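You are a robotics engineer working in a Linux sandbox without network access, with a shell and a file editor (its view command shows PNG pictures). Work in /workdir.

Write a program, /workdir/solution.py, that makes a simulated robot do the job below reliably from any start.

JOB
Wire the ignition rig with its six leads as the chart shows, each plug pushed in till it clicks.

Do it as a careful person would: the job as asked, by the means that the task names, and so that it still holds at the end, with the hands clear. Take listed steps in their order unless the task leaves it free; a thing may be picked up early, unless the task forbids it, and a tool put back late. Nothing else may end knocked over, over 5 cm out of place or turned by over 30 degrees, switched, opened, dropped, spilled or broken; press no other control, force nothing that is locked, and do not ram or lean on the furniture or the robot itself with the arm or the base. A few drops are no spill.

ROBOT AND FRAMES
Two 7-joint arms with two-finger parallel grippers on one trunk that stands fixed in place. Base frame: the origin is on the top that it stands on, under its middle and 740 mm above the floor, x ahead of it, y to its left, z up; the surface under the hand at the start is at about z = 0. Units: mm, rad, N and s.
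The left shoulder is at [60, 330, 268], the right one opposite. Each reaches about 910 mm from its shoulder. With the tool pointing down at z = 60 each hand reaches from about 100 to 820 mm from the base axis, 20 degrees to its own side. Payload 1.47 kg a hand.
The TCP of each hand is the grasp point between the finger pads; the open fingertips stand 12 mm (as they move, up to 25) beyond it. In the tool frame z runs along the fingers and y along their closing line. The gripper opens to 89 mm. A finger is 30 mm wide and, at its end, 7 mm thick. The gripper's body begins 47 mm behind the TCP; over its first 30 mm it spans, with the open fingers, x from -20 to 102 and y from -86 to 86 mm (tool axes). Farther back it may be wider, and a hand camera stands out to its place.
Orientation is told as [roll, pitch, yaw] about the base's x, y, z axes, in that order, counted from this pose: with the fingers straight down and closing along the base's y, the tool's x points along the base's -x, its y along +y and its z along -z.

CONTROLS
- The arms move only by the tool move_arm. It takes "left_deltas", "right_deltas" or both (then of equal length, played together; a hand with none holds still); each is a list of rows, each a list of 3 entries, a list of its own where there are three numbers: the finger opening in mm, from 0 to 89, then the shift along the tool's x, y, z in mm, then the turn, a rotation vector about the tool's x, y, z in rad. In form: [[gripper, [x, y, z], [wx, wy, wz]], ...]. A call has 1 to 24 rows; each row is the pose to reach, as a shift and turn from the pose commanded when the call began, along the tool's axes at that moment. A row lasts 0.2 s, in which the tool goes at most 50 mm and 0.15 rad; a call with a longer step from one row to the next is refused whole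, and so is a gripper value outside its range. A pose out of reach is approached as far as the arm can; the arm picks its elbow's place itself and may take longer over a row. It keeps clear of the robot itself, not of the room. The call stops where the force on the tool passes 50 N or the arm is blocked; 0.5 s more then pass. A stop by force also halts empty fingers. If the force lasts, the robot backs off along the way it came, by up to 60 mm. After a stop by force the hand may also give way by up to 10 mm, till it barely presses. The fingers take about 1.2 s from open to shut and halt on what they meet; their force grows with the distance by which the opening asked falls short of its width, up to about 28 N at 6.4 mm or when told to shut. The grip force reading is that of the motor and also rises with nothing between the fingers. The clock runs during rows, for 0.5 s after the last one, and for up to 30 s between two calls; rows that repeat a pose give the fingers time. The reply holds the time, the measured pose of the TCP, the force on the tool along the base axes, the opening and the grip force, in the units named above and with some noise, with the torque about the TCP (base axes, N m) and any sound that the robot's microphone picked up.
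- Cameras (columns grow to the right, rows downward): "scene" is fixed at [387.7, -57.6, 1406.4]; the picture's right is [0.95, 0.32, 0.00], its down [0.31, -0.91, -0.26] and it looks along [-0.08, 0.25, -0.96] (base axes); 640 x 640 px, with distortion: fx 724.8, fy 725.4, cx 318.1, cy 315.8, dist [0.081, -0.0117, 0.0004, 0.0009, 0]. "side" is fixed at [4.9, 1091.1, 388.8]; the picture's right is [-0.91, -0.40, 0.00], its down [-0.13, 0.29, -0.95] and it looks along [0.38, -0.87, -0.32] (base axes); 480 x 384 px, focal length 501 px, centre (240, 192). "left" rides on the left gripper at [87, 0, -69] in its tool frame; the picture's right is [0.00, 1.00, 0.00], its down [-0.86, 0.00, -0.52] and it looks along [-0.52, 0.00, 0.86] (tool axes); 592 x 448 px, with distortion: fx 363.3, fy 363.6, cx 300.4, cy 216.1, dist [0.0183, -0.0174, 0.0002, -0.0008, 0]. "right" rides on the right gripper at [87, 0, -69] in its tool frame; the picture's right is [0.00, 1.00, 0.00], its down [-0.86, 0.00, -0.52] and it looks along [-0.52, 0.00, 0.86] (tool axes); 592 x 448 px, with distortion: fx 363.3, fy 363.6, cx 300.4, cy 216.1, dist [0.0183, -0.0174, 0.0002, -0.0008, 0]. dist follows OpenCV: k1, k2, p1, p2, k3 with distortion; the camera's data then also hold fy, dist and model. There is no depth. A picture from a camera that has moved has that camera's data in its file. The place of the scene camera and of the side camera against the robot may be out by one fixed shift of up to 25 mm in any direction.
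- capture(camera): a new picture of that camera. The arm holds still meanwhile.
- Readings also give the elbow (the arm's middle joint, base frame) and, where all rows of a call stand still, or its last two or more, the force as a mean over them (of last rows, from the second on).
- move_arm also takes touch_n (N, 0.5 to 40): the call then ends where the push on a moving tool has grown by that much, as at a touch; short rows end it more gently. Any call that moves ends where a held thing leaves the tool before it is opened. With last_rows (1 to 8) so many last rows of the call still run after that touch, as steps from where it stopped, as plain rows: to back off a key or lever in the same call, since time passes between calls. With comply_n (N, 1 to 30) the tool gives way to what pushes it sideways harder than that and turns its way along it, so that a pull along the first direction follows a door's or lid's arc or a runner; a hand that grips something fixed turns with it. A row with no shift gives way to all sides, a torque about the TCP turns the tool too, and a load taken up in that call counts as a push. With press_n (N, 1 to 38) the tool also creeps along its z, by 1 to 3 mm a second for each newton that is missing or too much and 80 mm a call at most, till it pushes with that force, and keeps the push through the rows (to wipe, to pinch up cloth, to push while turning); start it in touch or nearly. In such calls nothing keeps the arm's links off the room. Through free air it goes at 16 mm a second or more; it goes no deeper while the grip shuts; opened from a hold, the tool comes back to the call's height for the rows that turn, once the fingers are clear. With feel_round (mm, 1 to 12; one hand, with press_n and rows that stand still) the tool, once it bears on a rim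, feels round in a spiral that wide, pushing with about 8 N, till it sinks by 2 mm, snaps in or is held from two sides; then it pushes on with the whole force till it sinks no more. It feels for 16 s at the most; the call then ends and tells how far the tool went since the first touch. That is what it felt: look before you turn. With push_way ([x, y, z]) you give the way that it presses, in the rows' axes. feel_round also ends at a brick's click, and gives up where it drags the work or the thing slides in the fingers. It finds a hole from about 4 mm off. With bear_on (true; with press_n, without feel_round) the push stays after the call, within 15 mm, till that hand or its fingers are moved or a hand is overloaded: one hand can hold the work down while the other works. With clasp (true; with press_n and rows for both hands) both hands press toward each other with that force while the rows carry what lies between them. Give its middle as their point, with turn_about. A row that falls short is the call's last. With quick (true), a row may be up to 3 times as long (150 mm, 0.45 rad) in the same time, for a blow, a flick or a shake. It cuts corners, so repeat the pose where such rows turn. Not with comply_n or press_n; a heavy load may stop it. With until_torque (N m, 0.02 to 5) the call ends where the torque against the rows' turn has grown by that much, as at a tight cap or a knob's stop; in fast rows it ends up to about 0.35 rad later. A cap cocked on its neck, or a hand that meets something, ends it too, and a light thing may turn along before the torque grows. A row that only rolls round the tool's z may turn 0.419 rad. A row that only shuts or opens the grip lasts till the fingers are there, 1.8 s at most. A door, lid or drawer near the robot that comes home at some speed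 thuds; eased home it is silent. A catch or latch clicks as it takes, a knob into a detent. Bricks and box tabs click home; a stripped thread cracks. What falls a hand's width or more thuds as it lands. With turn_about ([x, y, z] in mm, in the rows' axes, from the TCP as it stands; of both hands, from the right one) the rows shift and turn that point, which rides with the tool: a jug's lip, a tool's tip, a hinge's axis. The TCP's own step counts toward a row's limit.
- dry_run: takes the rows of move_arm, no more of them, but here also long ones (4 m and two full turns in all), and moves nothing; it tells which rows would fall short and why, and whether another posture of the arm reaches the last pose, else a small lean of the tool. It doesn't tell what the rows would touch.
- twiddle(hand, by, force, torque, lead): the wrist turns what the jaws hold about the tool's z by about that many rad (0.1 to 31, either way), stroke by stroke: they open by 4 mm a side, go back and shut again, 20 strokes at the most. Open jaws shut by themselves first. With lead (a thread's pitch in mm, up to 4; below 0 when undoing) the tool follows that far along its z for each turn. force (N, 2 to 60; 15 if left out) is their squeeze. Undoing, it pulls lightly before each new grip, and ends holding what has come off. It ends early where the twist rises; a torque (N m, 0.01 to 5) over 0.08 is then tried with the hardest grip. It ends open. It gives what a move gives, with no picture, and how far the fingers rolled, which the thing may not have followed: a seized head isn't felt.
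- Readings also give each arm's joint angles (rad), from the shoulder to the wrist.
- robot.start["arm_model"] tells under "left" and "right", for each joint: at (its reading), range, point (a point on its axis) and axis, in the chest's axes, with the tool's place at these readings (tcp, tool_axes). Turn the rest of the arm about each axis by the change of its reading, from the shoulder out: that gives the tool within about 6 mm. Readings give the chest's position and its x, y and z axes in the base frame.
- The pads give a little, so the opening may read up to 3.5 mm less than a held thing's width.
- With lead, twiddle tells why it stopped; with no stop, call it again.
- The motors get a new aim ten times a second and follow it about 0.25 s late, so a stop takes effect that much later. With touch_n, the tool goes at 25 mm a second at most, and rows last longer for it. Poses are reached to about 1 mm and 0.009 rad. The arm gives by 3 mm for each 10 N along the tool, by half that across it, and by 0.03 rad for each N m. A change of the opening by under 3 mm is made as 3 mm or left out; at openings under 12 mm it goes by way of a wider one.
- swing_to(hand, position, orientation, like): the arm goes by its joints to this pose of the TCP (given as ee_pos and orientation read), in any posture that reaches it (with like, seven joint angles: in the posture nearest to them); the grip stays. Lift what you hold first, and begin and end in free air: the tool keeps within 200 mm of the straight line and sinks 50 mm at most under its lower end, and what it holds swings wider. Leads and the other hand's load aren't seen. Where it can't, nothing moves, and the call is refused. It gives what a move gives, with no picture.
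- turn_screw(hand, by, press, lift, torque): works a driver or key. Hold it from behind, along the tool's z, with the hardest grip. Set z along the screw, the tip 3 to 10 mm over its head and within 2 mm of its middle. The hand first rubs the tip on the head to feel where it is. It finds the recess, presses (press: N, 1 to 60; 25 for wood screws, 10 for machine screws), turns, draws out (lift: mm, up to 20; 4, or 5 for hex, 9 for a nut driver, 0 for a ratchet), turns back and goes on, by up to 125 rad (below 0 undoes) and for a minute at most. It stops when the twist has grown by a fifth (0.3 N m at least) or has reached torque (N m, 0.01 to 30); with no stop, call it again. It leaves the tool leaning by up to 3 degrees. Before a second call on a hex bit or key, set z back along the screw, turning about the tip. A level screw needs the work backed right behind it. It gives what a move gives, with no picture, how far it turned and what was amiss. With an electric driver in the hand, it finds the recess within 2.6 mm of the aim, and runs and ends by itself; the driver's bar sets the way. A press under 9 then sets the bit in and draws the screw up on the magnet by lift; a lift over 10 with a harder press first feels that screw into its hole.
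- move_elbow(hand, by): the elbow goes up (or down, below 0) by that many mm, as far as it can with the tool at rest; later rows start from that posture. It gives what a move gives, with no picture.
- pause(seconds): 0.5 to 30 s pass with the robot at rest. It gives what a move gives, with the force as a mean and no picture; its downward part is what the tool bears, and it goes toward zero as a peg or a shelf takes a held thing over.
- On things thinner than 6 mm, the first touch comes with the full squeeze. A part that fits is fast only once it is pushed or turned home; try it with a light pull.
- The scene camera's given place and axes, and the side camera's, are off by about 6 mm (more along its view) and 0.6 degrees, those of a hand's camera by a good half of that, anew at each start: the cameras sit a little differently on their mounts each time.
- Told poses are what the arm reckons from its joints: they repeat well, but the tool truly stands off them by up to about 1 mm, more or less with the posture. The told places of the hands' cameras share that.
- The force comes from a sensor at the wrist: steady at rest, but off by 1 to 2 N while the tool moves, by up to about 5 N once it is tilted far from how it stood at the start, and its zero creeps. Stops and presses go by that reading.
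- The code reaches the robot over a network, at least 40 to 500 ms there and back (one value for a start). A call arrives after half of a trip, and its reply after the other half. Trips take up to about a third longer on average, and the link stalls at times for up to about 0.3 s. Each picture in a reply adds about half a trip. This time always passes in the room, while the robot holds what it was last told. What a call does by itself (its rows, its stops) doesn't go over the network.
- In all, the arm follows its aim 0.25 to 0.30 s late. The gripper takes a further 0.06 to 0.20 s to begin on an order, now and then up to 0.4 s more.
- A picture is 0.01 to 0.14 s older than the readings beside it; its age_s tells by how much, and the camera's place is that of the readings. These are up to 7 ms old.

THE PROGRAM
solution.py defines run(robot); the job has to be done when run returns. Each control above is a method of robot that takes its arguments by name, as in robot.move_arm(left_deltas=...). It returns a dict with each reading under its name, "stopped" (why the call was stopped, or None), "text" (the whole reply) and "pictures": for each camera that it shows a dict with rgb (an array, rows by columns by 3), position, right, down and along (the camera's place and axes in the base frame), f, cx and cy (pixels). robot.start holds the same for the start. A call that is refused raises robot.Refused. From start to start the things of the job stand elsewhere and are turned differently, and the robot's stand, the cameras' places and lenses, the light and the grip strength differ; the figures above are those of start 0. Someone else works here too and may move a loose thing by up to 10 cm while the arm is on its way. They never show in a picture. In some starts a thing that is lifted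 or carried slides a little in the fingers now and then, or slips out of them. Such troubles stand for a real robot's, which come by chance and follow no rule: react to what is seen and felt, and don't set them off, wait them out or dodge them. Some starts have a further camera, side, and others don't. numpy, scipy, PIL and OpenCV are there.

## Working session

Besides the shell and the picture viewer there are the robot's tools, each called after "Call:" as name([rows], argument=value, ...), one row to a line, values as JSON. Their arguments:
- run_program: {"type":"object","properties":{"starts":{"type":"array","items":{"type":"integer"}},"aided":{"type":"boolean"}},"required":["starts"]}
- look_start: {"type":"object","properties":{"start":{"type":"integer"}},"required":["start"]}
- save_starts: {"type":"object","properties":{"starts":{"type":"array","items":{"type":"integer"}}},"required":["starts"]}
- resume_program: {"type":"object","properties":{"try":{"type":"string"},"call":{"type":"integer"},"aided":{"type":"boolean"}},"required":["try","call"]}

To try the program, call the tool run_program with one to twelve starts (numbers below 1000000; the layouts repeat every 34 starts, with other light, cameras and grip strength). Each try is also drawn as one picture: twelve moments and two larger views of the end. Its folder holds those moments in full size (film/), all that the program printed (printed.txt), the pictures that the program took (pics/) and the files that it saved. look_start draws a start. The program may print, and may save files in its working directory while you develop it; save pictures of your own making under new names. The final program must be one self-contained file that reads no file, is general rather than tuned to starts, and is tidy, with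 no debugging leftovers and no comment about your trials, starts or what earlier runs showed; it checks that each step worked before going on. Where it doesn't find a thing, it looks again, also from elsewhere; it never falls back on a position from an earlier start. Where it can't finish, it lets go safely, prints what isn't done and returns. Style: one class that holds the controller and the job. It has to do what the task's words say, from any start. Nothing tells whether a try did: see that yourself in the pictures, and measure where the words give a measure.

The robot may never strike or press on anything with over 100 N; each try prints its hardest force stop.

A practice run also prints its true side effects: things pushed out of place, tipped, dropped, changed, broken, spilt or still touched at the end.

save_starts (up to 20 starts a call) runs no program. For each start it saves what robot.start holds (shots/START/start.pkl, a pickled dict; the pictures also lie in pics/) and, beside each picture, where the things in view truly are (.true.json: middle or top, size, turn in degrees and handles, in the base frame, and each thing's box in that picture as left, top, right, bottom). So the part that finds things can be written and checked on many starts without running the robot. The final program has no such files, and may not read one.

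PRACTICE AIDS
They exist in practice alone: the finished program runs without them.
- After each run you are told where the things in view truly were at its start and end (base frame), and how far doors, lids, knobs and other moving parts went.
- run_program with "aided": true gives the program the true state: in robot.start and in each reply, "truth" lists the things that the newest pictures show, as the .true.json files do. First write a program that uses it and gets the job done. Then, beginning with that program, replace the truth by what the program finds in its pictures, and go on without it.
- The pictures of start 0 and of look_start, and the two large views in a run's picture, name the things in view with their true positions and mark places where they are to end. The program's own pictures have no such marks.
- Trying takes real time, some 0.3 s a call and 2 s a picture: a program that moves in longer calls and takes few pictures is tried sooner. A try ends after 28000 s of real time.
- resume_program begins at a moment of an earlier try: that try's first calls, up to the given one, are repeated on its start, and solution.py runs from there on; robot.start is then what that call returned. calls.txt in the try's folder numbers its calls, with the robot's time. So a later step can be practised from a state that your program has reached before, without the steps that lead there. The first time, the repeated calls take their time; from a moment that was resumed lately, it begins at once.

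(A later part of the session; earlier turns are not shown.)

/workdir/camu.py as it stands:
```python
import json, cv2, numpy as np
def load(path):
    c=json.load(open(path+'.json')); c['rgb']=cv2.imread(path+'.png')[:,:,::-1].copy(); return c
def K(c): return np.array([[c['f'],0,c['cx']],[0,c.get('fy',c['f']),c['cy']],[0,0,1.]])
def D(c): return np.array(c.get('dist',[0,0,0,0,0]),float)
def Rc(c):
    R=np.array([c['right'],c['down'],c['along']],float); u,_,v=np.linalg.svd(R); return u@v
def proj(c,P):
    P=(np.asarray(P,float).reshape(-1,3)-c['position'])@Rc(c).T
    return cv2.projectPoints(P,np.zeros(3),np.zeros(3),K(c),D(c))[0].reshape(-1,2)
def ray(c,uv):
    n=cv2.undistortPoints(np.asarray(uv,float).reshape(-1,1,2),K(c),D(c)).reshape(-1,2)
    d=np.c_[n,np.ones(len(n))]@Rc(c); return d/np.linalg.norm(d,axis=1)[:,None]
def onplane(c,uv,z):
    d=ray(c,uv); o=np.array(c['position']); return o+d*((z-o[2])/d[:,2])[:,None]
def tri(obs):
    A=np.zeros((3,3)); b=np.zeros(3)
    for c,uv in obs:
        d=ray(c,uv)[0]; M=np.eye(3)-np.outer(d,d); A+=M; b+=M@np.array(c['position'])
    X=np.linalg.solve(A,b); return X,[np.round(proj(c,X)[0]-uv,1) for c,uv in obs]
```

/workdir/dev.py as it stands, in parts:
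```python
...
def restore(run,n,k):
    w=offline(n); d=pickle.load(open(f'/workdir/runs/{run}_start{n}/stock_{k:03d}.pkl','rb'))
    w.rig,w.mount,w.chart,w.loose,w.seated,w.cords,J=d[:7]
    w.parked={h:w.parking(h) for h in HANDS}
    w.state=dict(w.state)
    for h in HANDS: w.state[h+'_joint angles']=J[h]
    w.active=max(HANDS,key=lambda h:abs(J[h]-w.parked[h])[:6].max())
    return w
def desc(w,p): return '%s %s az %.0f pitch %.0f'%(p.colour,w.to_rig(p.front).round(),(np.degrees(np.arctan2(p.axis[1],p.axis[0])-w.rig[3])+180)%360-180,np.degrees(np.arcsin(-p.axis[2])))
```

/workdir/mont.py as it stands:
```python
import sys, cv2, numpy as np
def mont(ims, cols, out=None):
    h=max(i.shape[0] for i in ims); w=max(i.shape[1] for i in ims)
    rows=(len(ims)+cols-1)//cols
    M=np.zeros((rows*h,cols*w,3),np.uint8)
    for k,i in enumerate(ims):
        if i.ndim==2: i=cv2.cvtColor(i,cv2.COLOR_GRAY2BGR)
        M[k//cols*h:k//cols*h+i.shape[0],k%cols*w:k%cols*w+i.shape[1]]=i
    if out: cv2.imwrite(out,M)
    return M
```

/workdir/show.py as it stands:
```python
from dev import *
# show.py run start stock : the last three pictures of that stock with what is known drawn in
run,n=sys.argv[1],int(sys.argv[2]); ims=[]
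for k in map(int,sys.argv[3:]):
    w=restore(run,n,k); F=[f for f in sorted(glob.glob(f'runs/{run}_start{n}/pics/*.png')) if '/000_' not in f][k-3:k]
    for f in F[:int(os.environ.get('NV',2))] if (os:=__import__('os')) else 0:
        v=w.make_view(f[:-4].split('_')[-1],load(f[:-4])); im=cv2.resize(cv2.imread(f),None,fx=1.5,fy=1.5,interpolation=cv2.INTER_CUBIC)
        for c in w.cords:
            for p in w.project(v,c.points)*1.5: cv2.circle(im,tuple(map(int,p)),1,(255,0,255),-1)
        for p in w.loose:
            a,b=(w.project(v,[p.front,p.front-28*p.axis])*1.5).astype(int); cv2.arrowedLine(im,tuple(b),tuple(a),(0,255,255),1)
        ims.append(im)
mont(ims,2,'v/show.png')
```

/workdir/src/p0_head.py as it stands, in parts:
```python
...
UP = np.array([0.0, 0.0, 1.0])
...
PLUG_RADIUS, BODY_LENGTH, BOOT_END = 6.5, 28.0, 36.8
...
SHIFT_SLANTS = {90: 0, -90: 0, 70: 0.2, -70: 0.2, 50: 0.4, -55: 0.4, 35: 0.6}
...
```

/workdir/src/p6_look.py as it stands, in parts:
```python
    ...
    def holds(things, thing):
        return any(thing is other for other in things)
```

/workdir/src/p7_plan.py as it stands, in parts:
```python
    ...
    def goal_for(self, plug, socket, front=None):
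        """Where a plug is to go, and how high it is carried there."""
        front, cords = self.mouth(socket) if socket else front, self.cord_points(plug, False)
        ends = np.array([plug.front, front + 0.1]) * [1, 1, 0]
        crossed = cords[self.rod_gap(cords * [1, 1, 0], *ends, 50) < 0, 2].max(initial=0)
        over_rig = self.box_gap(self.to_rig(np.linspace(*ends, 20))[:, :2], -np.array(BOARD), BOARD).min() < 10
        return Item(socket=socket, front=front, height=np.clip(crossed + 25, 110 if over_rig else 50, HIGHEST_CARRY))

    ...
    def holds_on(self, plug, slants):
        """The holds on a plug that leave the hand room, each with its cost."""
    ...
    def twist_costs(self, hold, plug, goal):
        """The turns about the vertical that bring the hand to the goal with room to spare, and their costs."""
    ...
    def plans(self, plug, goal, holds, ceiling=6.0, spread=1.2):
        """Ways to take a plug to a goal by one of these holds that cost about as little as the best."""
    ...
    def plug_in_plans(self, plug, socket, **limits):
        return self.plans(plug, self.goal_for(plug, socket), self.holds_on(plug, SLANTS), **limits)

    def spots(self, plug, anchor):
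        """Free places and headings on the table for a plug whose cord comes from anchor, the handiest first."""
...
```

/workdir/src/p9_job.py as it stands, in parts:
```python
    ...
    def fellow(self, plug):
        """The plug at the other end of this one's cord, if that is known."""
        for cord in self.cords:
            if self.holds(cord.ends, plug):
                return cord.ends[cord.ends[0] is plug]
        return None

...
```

```bash
cd /workdir; cat > t_sp.py <<'E'
from dev import *
run,n,k=sys.argv[1],int(sys.argv[2]),int(sys.argv[3]); w=restore(run,n,k)
print(w.rig,w.chart,list(w.seated))
for p in w.loose:
    f=w.fellow(p); anchor=f.front-BOOT_END*f.axis if f else p.front-100*p.axis
    H=w.holds_on(p,SHIFT_SLANTS); S=w.spots(p,anchor)
    print(desc(w,p),'fellow',f and desc(w,f),'holds',[(round(np.degrees(h.slant)),round(h.cost,1)) for h in H],'spots',len(S))
E
ls runs/008_start16/stock* runs/008_start31/stock* runs/008_start0/stock* runs/008_start5/stock* | tr '\n' ' '; python t_sp.py 008 16 20;python t_sp.py 008 16 31; python t_sp.py 008 31 131; python t_sp.py 008 31 145
```

```text
runs/008_start0/stock_009.pkl runs/008_start0/stock_020.pkl runs/008_start0/stock_031.pkl runs/008_start0/stock_042.pkl runs/008_start0/stock_053.pkl runs/008_start0/stock_064.pkl runs/008_start0/stock_067.pkl runs/008_start0/stock_078.pkl runs/008_start0/stock_089.pkl runs/008_start0/stock_100.pkl runs/008_start0/stock_111.pkl runs/008_start0/stock_122.pkl runs/008_start0/stock_133.pkl runs/008_start0/stock_142.pkl runs/008_start16/stock_009.pkl runs/008_start16/stock_020.pkl runs/008_start16/stock_031.pkl runs/008_start16/stock_042.pkl runs/008_start16/stock_045.pkl runs/008_start16/stock_056.pkl runs/008_start16/stock_067.pkl runs/008_start16/stock_078.pkl runs/008_start16/stock_089.pkl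 runs/008_start16/stock_100.pkl runs/008_start16/stock_111.pkl runs/008_start31/stock_009.pkl runs/008_start31/stock_020.pkl runs/008_start31/stock_031.pkl runs/008_start31/stock_042.pkl runs/008_start31/stock_053.pkl runs/008_start31/stock_064.pkl runs/008_start31/stock_075.pkl runs/008_start31/stock_086.pkl runs/008_start31/stock_092.pkl runs/008_start31/stock_098.pkl runs/008_start31/stock_109.pkl runs/008_start31/stock_120.pkl runs/008_start31/stock_131.pkl runs/008_start31/stock_134.pkl runs/008_start31/stock_145.pkl runs/008_start31/stock_156.pkl runs/008_start31/stock_167.pkl runs/008_start31/stock_178.pkl runs/008_start31/stock_189.pkl runs/008_start5/stock_009.pkl runs/008_start5/stock_020.pkl runs/008_start5/stock_031.pkl runs/008_start5/stock_042.pkl runs/008_start5/stock_053.pkl runs/008_start5/stock_064.pkl runs/008_start5/stock_075.pkl runs/008_start5/stock_078.pkl runs/008_start5/stock_089.pkl runs/008_start5/stock_092.pkl runs/008_start5/stock_095.pkl runs/008_start5/stock_098.pkl runs/008_start5/stock_101.pkl runs/008_start5/stock_104.pkl runs/008_start5/stock_107.pkl runs/008_start5/stock_110.pkl runs/008_start5/stock_113.pkl runs/008_start5/stock_124.pkl runs/008_start5/stock_135.pkl runs/008_start5/stock_146.pkl [ 408.1  -156.1    -0.23    0.79] [167.12  32.94  -0.01   0.57] ['B']
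orange [138. 269.   7.] az -78 pitch -0 fellow orange [ 96. 261.   7.] az -78 pitch 0 holds [(90, np.float64(0.5)), (-90, np.float64(0.5)), (70, np.float64(0.7)), (-70, np.float64(0.7)), (50, np.float64(0.9)), (-55, np.float64(0.9)), (35, np.float64(1.1))] spots 85
orange [ 96. 261.   7.] az -78 pitch 0 fellow orange [138. 269.   7.] az -78 pitch -0 holds [(90, np.float64(0.5)), (-90, np.float64(0.5)), (70, np.float64(0.7)), (-70, np.float64(0.7)), (-55, np.float64(0.9)), (50, np.float64(0.9)), (35, np.float64(1.1))] spots 83
orange [ 73. 233.   6.] az 45 pitch 16 fellow orange [19. 50. 41.] az 135 pitch 90 holds [(70, np.float64(1.0)), (-70, np.float64(1.0))] spots 132
red [-67. 291.   7.] az -86 pitch 0 fellow red [-32. 305.   7.] az -88 pitch 0 holds [(90, np.float64(0.5)), (-90, np.float64(0.5)), (70, np.float64(0.7)), (-70, np.float64(0.7)), (-55, np.float64(0.9)), (50, np.float64(0.9)), (35, np.float64(1.1))] spots 134
red [-32. 305.   7.] az -88 pitch 0 fellow red [-67. 291.   7.] az -86 pitch 0 holds [(90, np.float64(0.5)), (-90, np.float64(0.5)), (70, np.float64(0.7)), (-70, np.float64(0.7)), (50, np.float64(0.9)), (-55, np.float64(0.9)), (35, np.float64(1.1))] spots 148
[ 408.1  -156.1    -0.23    0.79] [167.12  32.94  -0.01   0.57] ['B', 'A']
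orange [ 77. 237.   7.] az 45 pitch 13 fellow orange [19. 50. 41.] az 135 pitch 90 holds [(70, np.float64(0.5)), (-70, np.float64(0.9)), (-55, np.float64(1.8))] spots 136
orange [ 90. 255.   7.] az 103 pitch 10 fellow orange [ 19. 150.  41.] az 135 pitch 90 holds [] spots 173
red [-64. 295.   7.] az -87 pitch 0 fellow red [-30. 308.   7.] az -88 pitch 0 holds [(90, np.float64(0.5)), (-90, np.float64(0.5)), (70, np.float64(0.7)), (-70, np.float64(0.7)), (50, np.float64(0.9)), (-55, np.float64(0.9)), (35, np.float64(1.1))] spots 141
red [-30. 308.   7.] az -88 pitch 0 fellow red [-64. 295.   7.] az -87 pitch 0 holds [(90, np.float64(0.5)), (-90, np.float64(0.5)), (70, np.float64(0.7)), (-70, np.float64(0.7)), (50, np.float64(0.9)), (-55, np.float64(0.9)), (35, np.float64(1.1))] spots 159
[328.45 249.58  -0.13   0.01] [152.32  49.72   0.02   0.57] ['B', '1', 'A', '2', 'battery']
red [-98. 231.   6.] az 93 pitch 23 fellow red [-48. 157.  41.] az 179 pitch 90 holds [] spots 233
orange [ 25. 152.  44.] az -31 pitch 89 fellow orange [-57.  14.  41.] az 179 pitch 90 holds [] spots 118
[328.45 249.58  -0.13   0.01] [152.32  49.72   0.02   0.57] ['B', '1', 'A', '2', 'battery', 'C']
orange [ 208. -217.    7.] az -20 pitch 0 fellow orange [ 19. -50.  41.] az 179 pitch 90 holds [(90, np.float64(0.5)), (-90, np.float64(0.5)), (70, np.float64(0.7)), (-70, np.float64(1.0)), (50, np.float64(1.0))] spots 88
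orange [ -31. -256.   15.] az 168 pitch 75 fellow None holds [(-70, np.float64(0.3)), (-70, np.float64(0.4)), (-70, np.float64(0.4)), (50, np.float64(0.5)), (-55, np.float64(0.5)), (50, np.float64(0.5)), (50, np.float64(0.6)), (-55, np.float64(0.6)), (35, np.float64(0.6)), (-55, np.float64(0.6))] spots 207
orange [   6. -274.   15.] az -137 pitch 76 fellow None holds [(-70, np.float64(0.3)), (-70, np.float64(0.4)), (-70, np.float64(0.4)), (50, np.float64(0.5)), (-55, np.float64(0.5)), (50, np.float64(0.6)), (-55, np.float64(0.6)), (-55, np.float64(0.6)), (-55, np.float64(0.6)), (-55, np.float64(0.6))] spots 192
blue [-170. -268.   14.] az 88 pitch -16 fellow None holds [(50, np.float64(0.8))] spots 163
blue [-133. -260.    7.] az 101 pitch 4 fellow None holds [(70, np.float64(0.5)), (-70, np.float64(0.5)), (-55, np.float64(0.9)), (50, np.float64(0.9)), (35, np.float64(1.1))] spots 197
orange [ -32. -252.    7.] az 63 pitch 0 fellow orange [   6. -271.    7.] az 63 pitch 0 holds [] spots 197
orange [   6. -271.    7.] az 63 pitch 0 fellow orange [ -32. -252.    7.] az 63 pitch 0 holds [] spots 209
red [-98. 231.   6.] az 93 pitch 23 fellow red [-48. 157.  41.] az 179 pitch 90 holds [] spots 233
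orange [ 25. 152.  44.] az -31 pitch 89 fellow orange [-57.  14.  41.] az 179 pitch 90 holds [] spots 98
```

```bash
cd /workdir; NV=2 python show.py 008 31 131 145; cp v/show.png v/s1.png; NV=2 python show.py 008 16 20 31
```

```text
(no output)
```

View /workdir/v/s1.png

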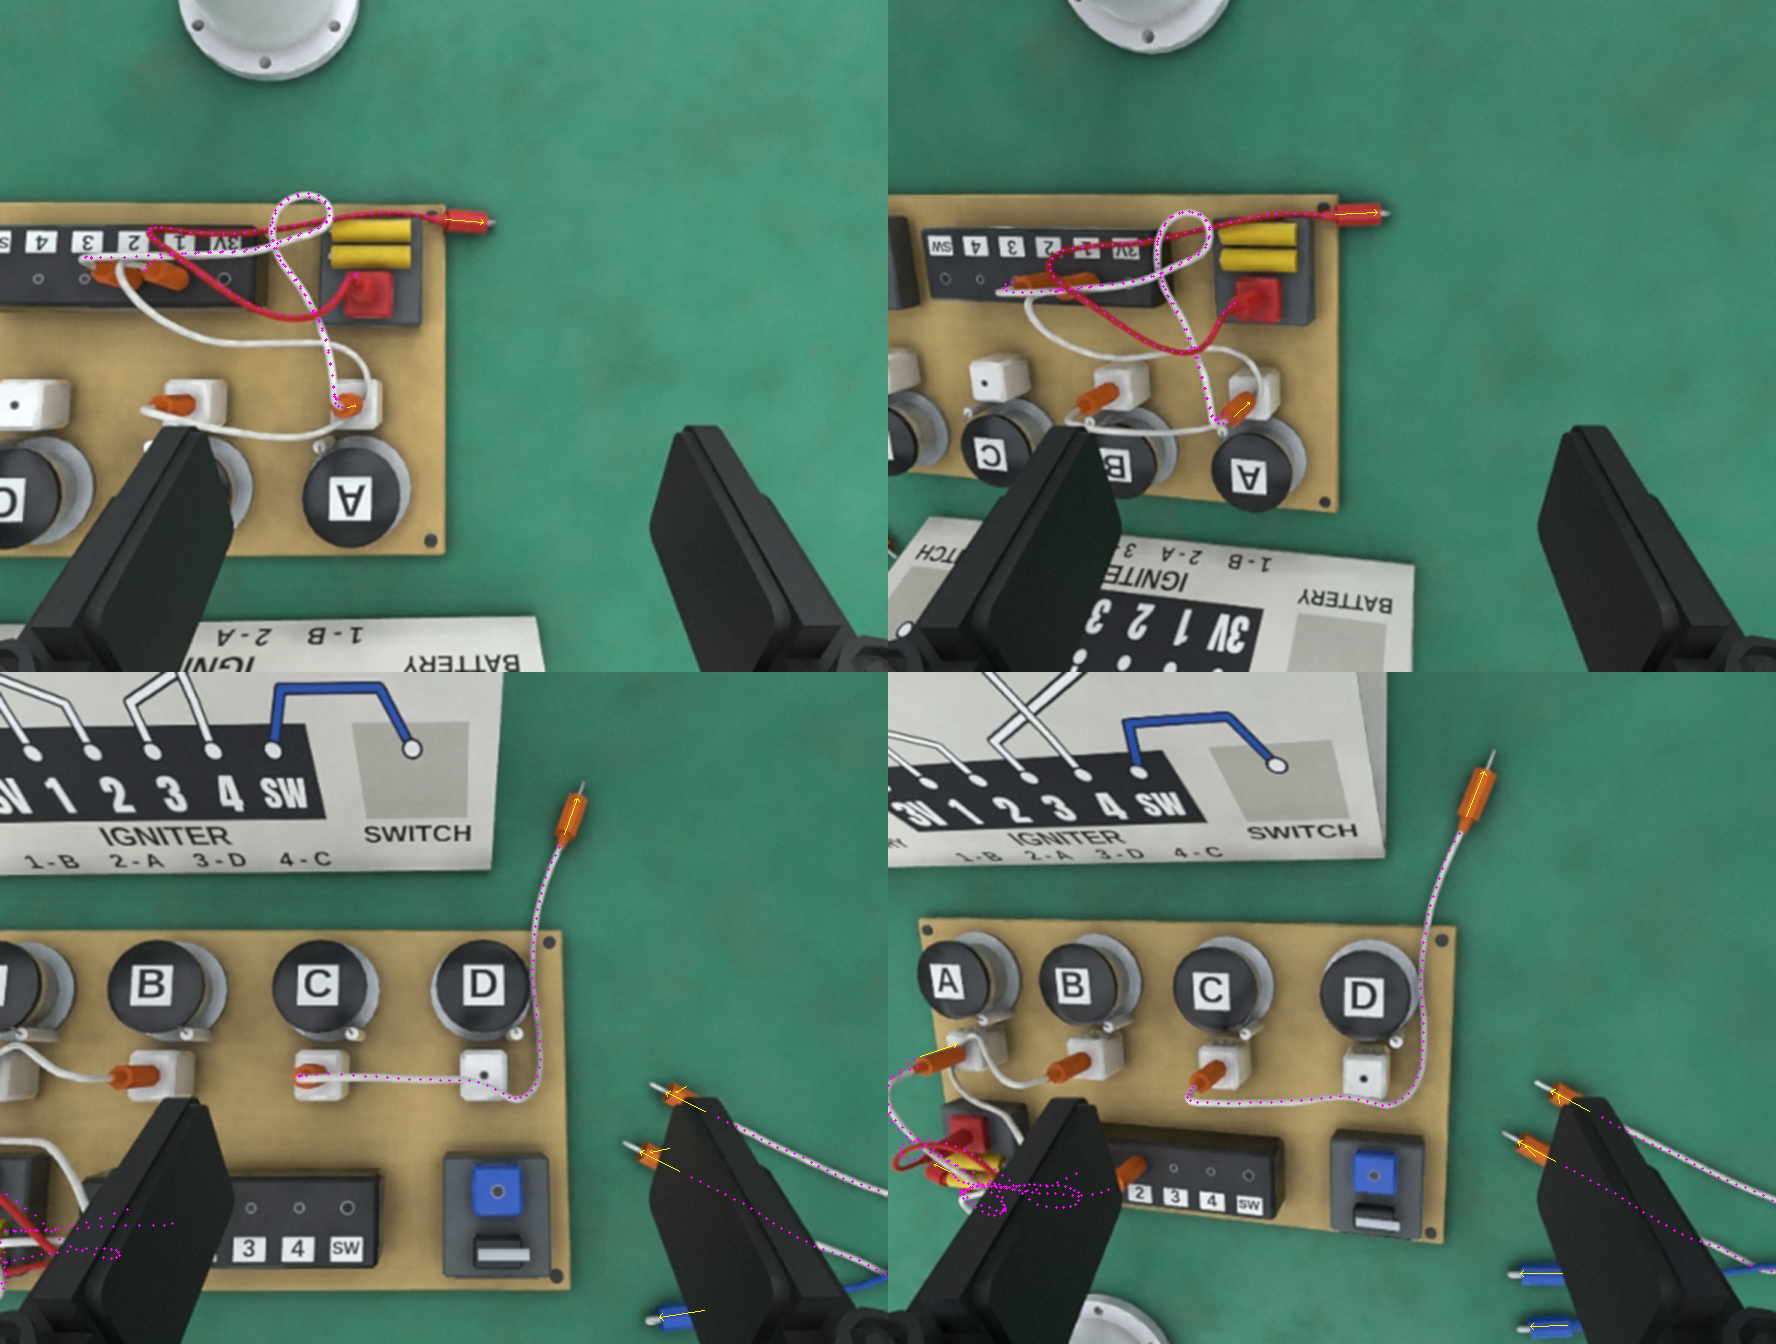

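View /workdir/v/show.png

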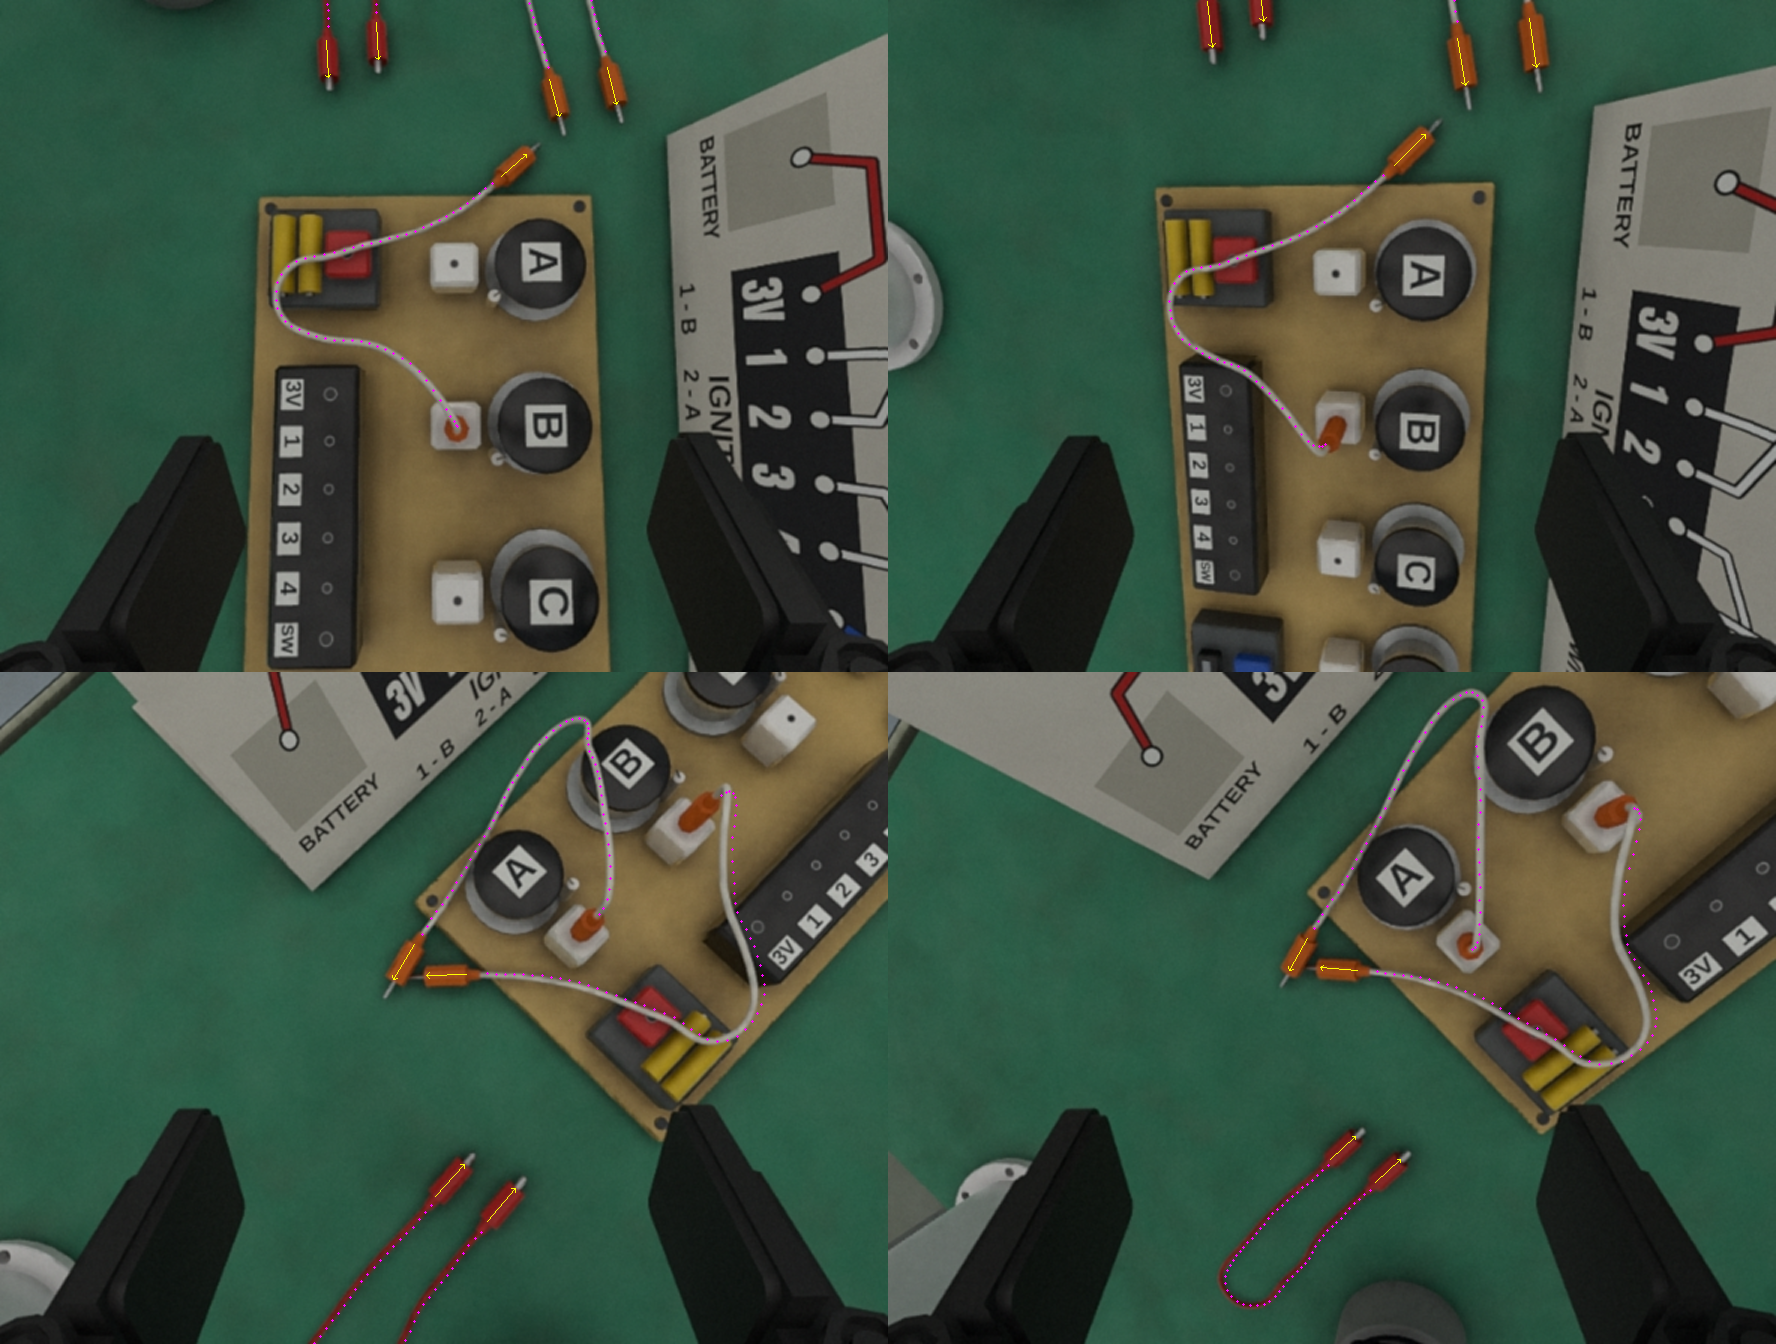

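```bash
cd /workdir; cat > t_sp.py <<'E'
from dev import *
run,n,k,i,so=sys.argv[1],int(sys.argv[2]),int(sys.argv[3]),int(sys.argv[4]),sys.argv[5]; w=restore(run,n,k)
p=w.loose[i]
f=w.fellow(p); anchor=f.front-BOOT_END*f.axis if f else p.front-100*p.axis
H=w.holds_on(p,SHIFT_SLANTS); S=w.spots(p,anchor)
print(desc(w,p),'fellow',f and desc(w,f),'holds',[(round(np.degrees(h.slant)),round(h.cost,1)) for h in H],'spots',len(S))
for s in S[:12]:
    laid=Item(colour=p.colour,front=s.front,axis=s.axis); loose,cords=w.loose,w.cords
    w.loose=[o for o in loose if o is not p]; w.cords=[c for c in cords if not w.holds(c.ends,p)]
    t=time.time(); P=w.plug_in_plans(laid,so,ceiling=3.5,spread=0); t=time.time()-t
    w.loose,w.cords=loose,cords
    goal=w.goal_for(p,None,s.front+2*UP); goal.axis=s.axis
    print(desc(w,laid),'%.1f'%s.cost,'onward',min([x.cost for x in P],default=None),'%.2fs'%t,[w.twist_costs(h,p,goal) for h in H[:1]],len(w.plans(p,goal,H)))
E
python t_sp.py 008 16 20 2 1; python t_sp.py 008 31 145 0 4
```

```text
orange [ 73. 233.   6.] az 45 pitch 16 fellow orange [19. 50. 41.] az 135 pitch 90 holds [(70, np.float64(1.0)), (-70, np.float64(1.0))] spots 132
orange [ 80. 320.   6.] az 45 pitch -0 0.7 onward None 0.01s [(array([-0.13]), array([1.17]))] 4
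orange [ 40. 320.   6.] az 75 pitch -0 0.7 onward None 0.01s [(array([0.4]), array([0.58]))] 3
orange [ 40. 320.   6.] az 45 pitch -0 0.8 onward None 0.01s [(array([-0.13]), array([0.56]))] 2
orange [ 40. 320.   6.] az 105 pitch -0 0.9 onward None 0.01s [(array([0.92]), array([0.66]))] 3
orange [ 40. 280.   6.] az 75 pitch -0 1.2 onward None 0.01s [(array([0.4]), array([0.58]))] 3
orange [ 80. 320.   6.] az 15 pitch -0 1.2 onward None 0.01s [(array([-0.65]), array([0.63]))] 4
orange [ 40. 280.   6.] az 45 pitch -0 1.3 onward None 0.01s [(array([-0.13]), array([0.56]))] 1
orange [ 40. 280.   6.] az 105 pitch -0 1.4 onward None 0.01s [(array([0.92]), array([0.66]))] 3
orange [ -0. 280.   6.] az 75 pitch -0 1.4 onward None 0.01s [(array([0.4]), array([0.58]))] 3
orange [ -0. 280.   6.] az 45 pitch -0 1.7 onward None 0.01s [(array([-0.13]), array([0.56]))] 2
orange [ 40. 280.   6.] az 15 pitch -0 1.7 onward None 0.01s [(array([-0.65]), array([0.61]))] 2
orange [-240.  200.    6.] az 135 pitch -0 1.8 onward None 0.01s [(array([1.44]), array([0.81]))] 3
orange [ 208. -217.    7.] az -20 pitch 0 fellow orange [ 19. -50.  41.] az 179 pitch 90 holds [(90, np.float64(0.5)), (-90, np.float64(0.5)), (70, np.float64(0.7)), (-70, np.float64(1.0)), (50, np.float64(1.0))] spots 88
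orange [ 160. -320.    6.] az -61 pitch -0 0.7 onward 1.064709084836326 0.18s [(array([-0.71]), array([0.06]))] 0
orange [ 120. -320.    6.] az -61 pitch -0 0.9 onward 1.307048192414644 0.15s [(array([-0.71]), array([0.06]))] 0
orange [ 120. -320.    6.] az -31 pitch -0 1.0 onward 2.036288923381732 0.12s [(array([-0.18]), array([0.]))] 0
orange [  80. -320.    6.] az -61 pitch -0 1.1 onward 2.8549395878098314 0.18s [(array([-0.71]), array([0.06]))] 0
orange [ 160. -280.    6.] az -31 pitch -0 1.1 onward 1.9407795010660223 0.47s [(array([-0.18]), array([0.]))] 0
orange [ 160. -280.    6.] az -61 pitch -0 1.1 onward 1.8163991763170404 0.12s [(array([-0.71]), array([0.06]))] 0
orange [ 120. -320.    6.] az -91 pitch -0 1.1 onward 0.9525825745802508 0.12s [(array([-1.23]), array([0.18]))] 0
orange [  80. -320.    6.] az -91 pitch -0 1.2 onward None 0.10s [(array([-1.23]), array([0.18]))] 0
orange [  80. -320.    6.] az -31 pitch -0 1.3 onward 2.5926157417946376 0.12s [(array([-0.18]), array([0.]))] 0
orange [ 160. -280.    6.] az -91 pitch -0 1.3 onward None 1.02s [(array([-1.23]), array([0.18]))] 0
orange [ 160. -280.    6.] az -1 pitch -0 1.3 onward 1.9925707996805115 0.24s [(array([0.34]), array([0.01]))] 0
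orange [ 120. -280.    6.] az -31 pitch -0 1.4 onward 2.6055880944723357 0.60s [(array([-0.18]), array([0.]))] 0
```

```bash
cd /workdir; awk '$1>151 && $1<345' runs/008_start31/printed.txt | cut -c1-200 | grep -v "stop:" | head -150
```

```text
 151.7    plug orange [121.  253.5   6.6] az -83 pitch -0 support 0.92
 151.7    plug orange [ 79.4 248.4   6.6] az -83 pitch -0 support 0.91
 151.7    plug red [-96.5 246.9   6.6] az -90 pitch 0 support 0.87
 151.7    plug red [-138.5  247.5    6.9] az -90 pitch -0 support 0.89
 151.7    seated 1 [ 2.59 -0.64  0.09] 0.90 3
 151.7    cord [array([-97., 247.,   7.]), array([-138.,  247.,    7.])] score 0.91 top 8
 151.7    cord [array([ 79., 248.,   7.]), array([121., 254.,   7.])] score 0.90 top 7
 151.7 plan left orange [ 79. 248.   7.] to A slant 35 roll 0 twist 10 height 110 cost 0.5 (hold 0.5)
 164.3    swing left [-0.91  0.49 -0.06  1.85  0.61  1.61 -2.65] off [-0.03 -0.    0.03  0.   -0.01 -0.01  0.01] 
 167.9    seen 45 [-1.52  0.   -2.92] [-0.   -0.17] support 0.91 2 pic 33
 170.2    seen 14 [0.06 0.   0.18] [0.   0.04] support 0.92 3 pic 34
 173.7    at plug [ 0.53 -0.06 -0.04] [-0.1  0.   0.2]
 175.2    width 13.1 28.4
 175.2    in hand [-0.52  1.6  -0.84] [ 2.47 -1.37] support 0.72 13.1 pic 35 ('truth', array([1.72, 0.5 , 0.63]), 90, 90)
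 183.4    in hand [-0.25 -0.06 -0.78] [-0.72 -1.22] support 0.76 12.9 pic 36 ('truth', array([ 0.65, -0.2 , -0.33]), 1, 0)
 184.9    in hand [-0.44  0.05 -1.  ] [-1.17 -1.35] support 0.80 12.9 pic 37 ('truth', array([ 0.99,  0.26, -0.16]), 1, 0)
 187.6    in hand [-0.16 -0.86 -0.72] [-1.34 -1.37] support 0.66 12.9 pic 38 ('truth', array([ 1.19,  0.55, -0.07]), 1, 0)
 187.6    socket [3.43 1.83 0.27] 2 marks, off [0.6 0.5]
 192.8    probe (0, 0) depth 8.0 [-0.1  -0.48 -0.79]
 193.7    push 1.0 front [-5.32  0.59 -0.63] [-10.4   -0.21   1.61]
 194.7    push -0.5 front [-4.67  0.37 -0.58] [-13.4   -0.21   1.3 ]
 195.7    push -2.0 front [-2.51  0.43 -0.89] [-13.2   -0.49   1.84]
 196.7    push -3.5 front [-1.9   0.44 -0.95] [-16.    -0.06   3.13]
 197.8    push -5.0 front [-1.54  0.56 -1.21] [-17.8   -0.42   2.6 ]
 198.8    push -6.5 front [-0.37  1.   -1.01] [-20.6   -0.75   3.96]
 199.7    push -8.0 front [ 0.39  1.03 -0.98] [-21.8   -0.66   3.99]
 200.6    push -9.5 front [ 1.55  1.22 -0.72] [-24.2   -1.19   4.03]
 201.6    push -11.0 front [ 2.3   1.18 -1.19] [-26.5   -1.72   5.33]
 202.6    push -12.5 front [ 2.4   1.27 -1.16] [-28.9   -1.96   6.09]
 203.5    in hand [-4.87 -1.94 -0.08] [-3.5   0.39] support 0.58 13.1 pic 39 ('truth', array([-3.29, -0.23,  0.8 ]), 1, 1)
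 221.7 RESULT A False
 221.7 look left [ 79. 248.   7.] cost 0.1
 229.1    plug orange [ 91.5 250.8   6.5] az -50 pitch 21 support 0.95
 229.1    plug orange [119.2 254.3   6.6] az -45 pitch 0 support 0.92
 229.1    plug red [-92.5 248.    6.6] az -91 pitch -0 support 0.89
 229.1    plug red [-134.2  248.1    6.6] az -90 pitch -0 support 0.90
 229.1    cord [array([-93., 248.,   7.]), array([-134.,  248.,    7.])] score 0.91 top 8
 229.1    cord [array([ 92., 251.,   7.]), array([119., 254.,   7.])] score 0.91 top 22
 229.1 plan left orange [ 92. 251.   7.] to A slant 35 roll -22 twist 0 height 110 cost 1.2 (hold 1.0)
 236.9    swing left [ 0.2  -0.47 -1.05  2.73  0.47  0.54 -2.36] off [ 0.01 -0.01 -0.01  0.   -0.02 -0.01  0.01] 
 240.4    seen 45 [-2.31  0.32  0.85] [-3.9   0.04] support 0.91 2 pic 44
 242.6    seen 14 [ 0.18 -0.71  0.2 ] [ 3.35 -0.48] support 0.82 3 pic 45
 245.9    at plug [-0.37  0.38  0.17] [0.3 0.8 0.4]
 247.3    width 14.0 28.1
 247.3    in hand [-1.24  1.67 -0.3 ] [2.47 0.82] support 0.58 14.0 pic 46 ('truth', array([0.9 , 0.36, 0.46]), 69, 68)
 252.3    in hand [-0.58  1.26 -0.1 ] [2.18 0.96] support 0.71 14.0 pic 47 ('truth', array([1.07, 0.64, 0.54]), 3, 0)
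 253.8    in hand [-0.88  1.02  0.08] [2.37 0.97] support 0.71 14.0 pic 48 ('truth', array([0.33, 0.44, 0.13]), 3, 0)
 256.4    in hand [-0.53  0.99 -0.01] [2.36 1.11] support 0.65 14.0 pic 49 ('truth', array([1.23, 0.85, 0.16]), 2, 0)
 256.4    socket [3.5  1.86 0.45] 3 marks, off [0.7 0.8 0. ]
 261.6    probe (0, 0) depth 7.9 [-0.3  -0.    0.32]
 262.5    push 1.0 front [-4.94 -0.06  0.07] [-11.7   -0.51   3.73]
 263.4    push -0.5 front [-4.48  0.03 -0.01] [-13.8   -1.21   4.24]
 264.4    push -2.0 front [-3.84  0.31 -0.2 ] [-16.5   -1.46   5.31]
 265.4    push -3.5 front [-3.44  0.34 -0.3 ] [-19.9   -0.49   6.17]
 266.3    push -5.0 front [-0.98  0.57  0.31] [-16.4    0.37   6.14]
 267.2    push -6.5 front [-0.12  0.66  0.35] [-18.1   -0.14   5.76]
 268.2    push -8.0 front [1.58 0.72 0.24] [-18.4   -0.33   6.01]
 269.1    push -9.5 front [3.18 0.91 0.38] [-21.     0.11   8.79]
 270.1    push -11.0 front [3.38 1.   0.45] [-23.8   -0.27   9.93]
 271.0    push -12.5 front [3.64 0.94 0.38] [-26.8   -0.46  10.81]
 272.0    in hand [-5.85 -1.16  0.39] [-3.13  1.02] support 0.74 14.0 pic 50 ('truth', array([-4.29,  0.15,  0.56]), 1, 1)
 286.5 RESULT A False
 286.5 look left [ 92. 251.   7.] cost 0.4
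 288.5    swing left [-0.59 -0.26 -0.44  2.32  0.55  1.27 -2.02] off [ 0. -0. -0.  0. -0. -0. -0.] 
 294.2    plug orange [116.7 255.7   6.6] az -33 pitch 0 support 0.75
 294.2    plug orange [ 90.3 253.4   6.6] az -49 pitch 22 support 0.75
 294.2    plug red [-93.7 248.9   6.6] az -90 pitch -0 support 0.85
 294.2    seated B [ 4.82  0.38 -2.31] 0.76 3
 294.2    cord [array([-94., 249.,   7.]), array([-134.,  248.,    7.])] score 0.91 top 8
 294.2    cord [array([117., 256.,   7.]), array([ 90., 253.,   7.])] score 0.85 top 27
 294.2 plan left orange [ 90. 253.   7.] to A slant 35 roll -22 twist 0 height 110 cost 1.4 (hold 1.1)
 302.8    swing left [ 0.36 -0.72 -1.3   2.76 -0.12  0.47 -1.91] off [ 0. -0. -0.  0. -0. -0.  0.] 
 306.2    seen 45 [-0.48  0.01  0.5 ] [-0.07 -0.09] support 0.63 2 pic 55
 308.6    seen 14 [-0.8   0.2   0.06] [-2.22 -0.17] support 0.66 3 pic 56
 311.9    at plug [-0.36 -0.01  0.49] [0.3 0.9 0. ]
 313.5    width 13.1 27.6
 313.5    in hand [ 0.27  1.16 -0.69] [2.35 0.33] support 0.62 13.1 pic 57 ('truth', array([2.67, 0.59, 0.14]), 67, 66)
 318.6    in hand [ 0.52  0.83 -0.06] [-0.06  0.51] support 0.72 13.1 pic 58 ('truth', array([2.27, 1.05, 0.59]), 2, 0)
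 320.1    in hand [ 0.32  0.5  -0.11] [-0.62  0.43] support 0.76 13.1 pic 59 ('truth', array([ 2.21,  0.58, -0.06]), 2, 0)
 322.8    in hand [0.39 0.06 0.02] [-1.1   0.44] support 0.59 13.1 pic 60 ('truth', array([2.07, 0.9 , 0.35]), 2, 0)
 322.8    socket [3.52 1.67 0.21] 3 marks, off [0.4 0.8 0.3]
 327.1    probe (0, 0) depth 4.9 [ 2.5   0.52 -0.55]
 328.1    push 1.0 front [-6.03 -0.15  0.18] [-10.5   -0.56   2.67]
 329.0    push -0.5 front [-5.41  0.03  0.22] [-14.    -1.29   3.47]
 329.9    push -2.0 front [-4.75  0.13 -0.25] [-16.2   -1.05   3.98]
 330.9    push -3.5 front [-3.41  0.47  0.17] [-16.2    0.39   4.41]
 331.8    push -5.0 front [-2.95  0.53  0.05] [-19.1   -0.29   4.8 ]
 332.8    heard snap
 332.8    push -6.5 front [-2.05  0.73 -0.2 ] [-20.5  -0.4   5.4]
 333.7    in hand [-0.2   0.29  0.08] [-0.52  0.73] support 0.61 13.1 pic 61 ('truth', array([1.32, 0.51, 1.01]), 2, 1)
 340.7 RESULT A True
 340.7 look left [ 55. 202.  24.] cost 0.5
 343.2    swing left [-0.35 -0.61 -0.64  2.49  0.32  1.25 -1.78] off [ 0.02 -0.01 -0.01  0.   -0.01 -0.    0.01] 
```

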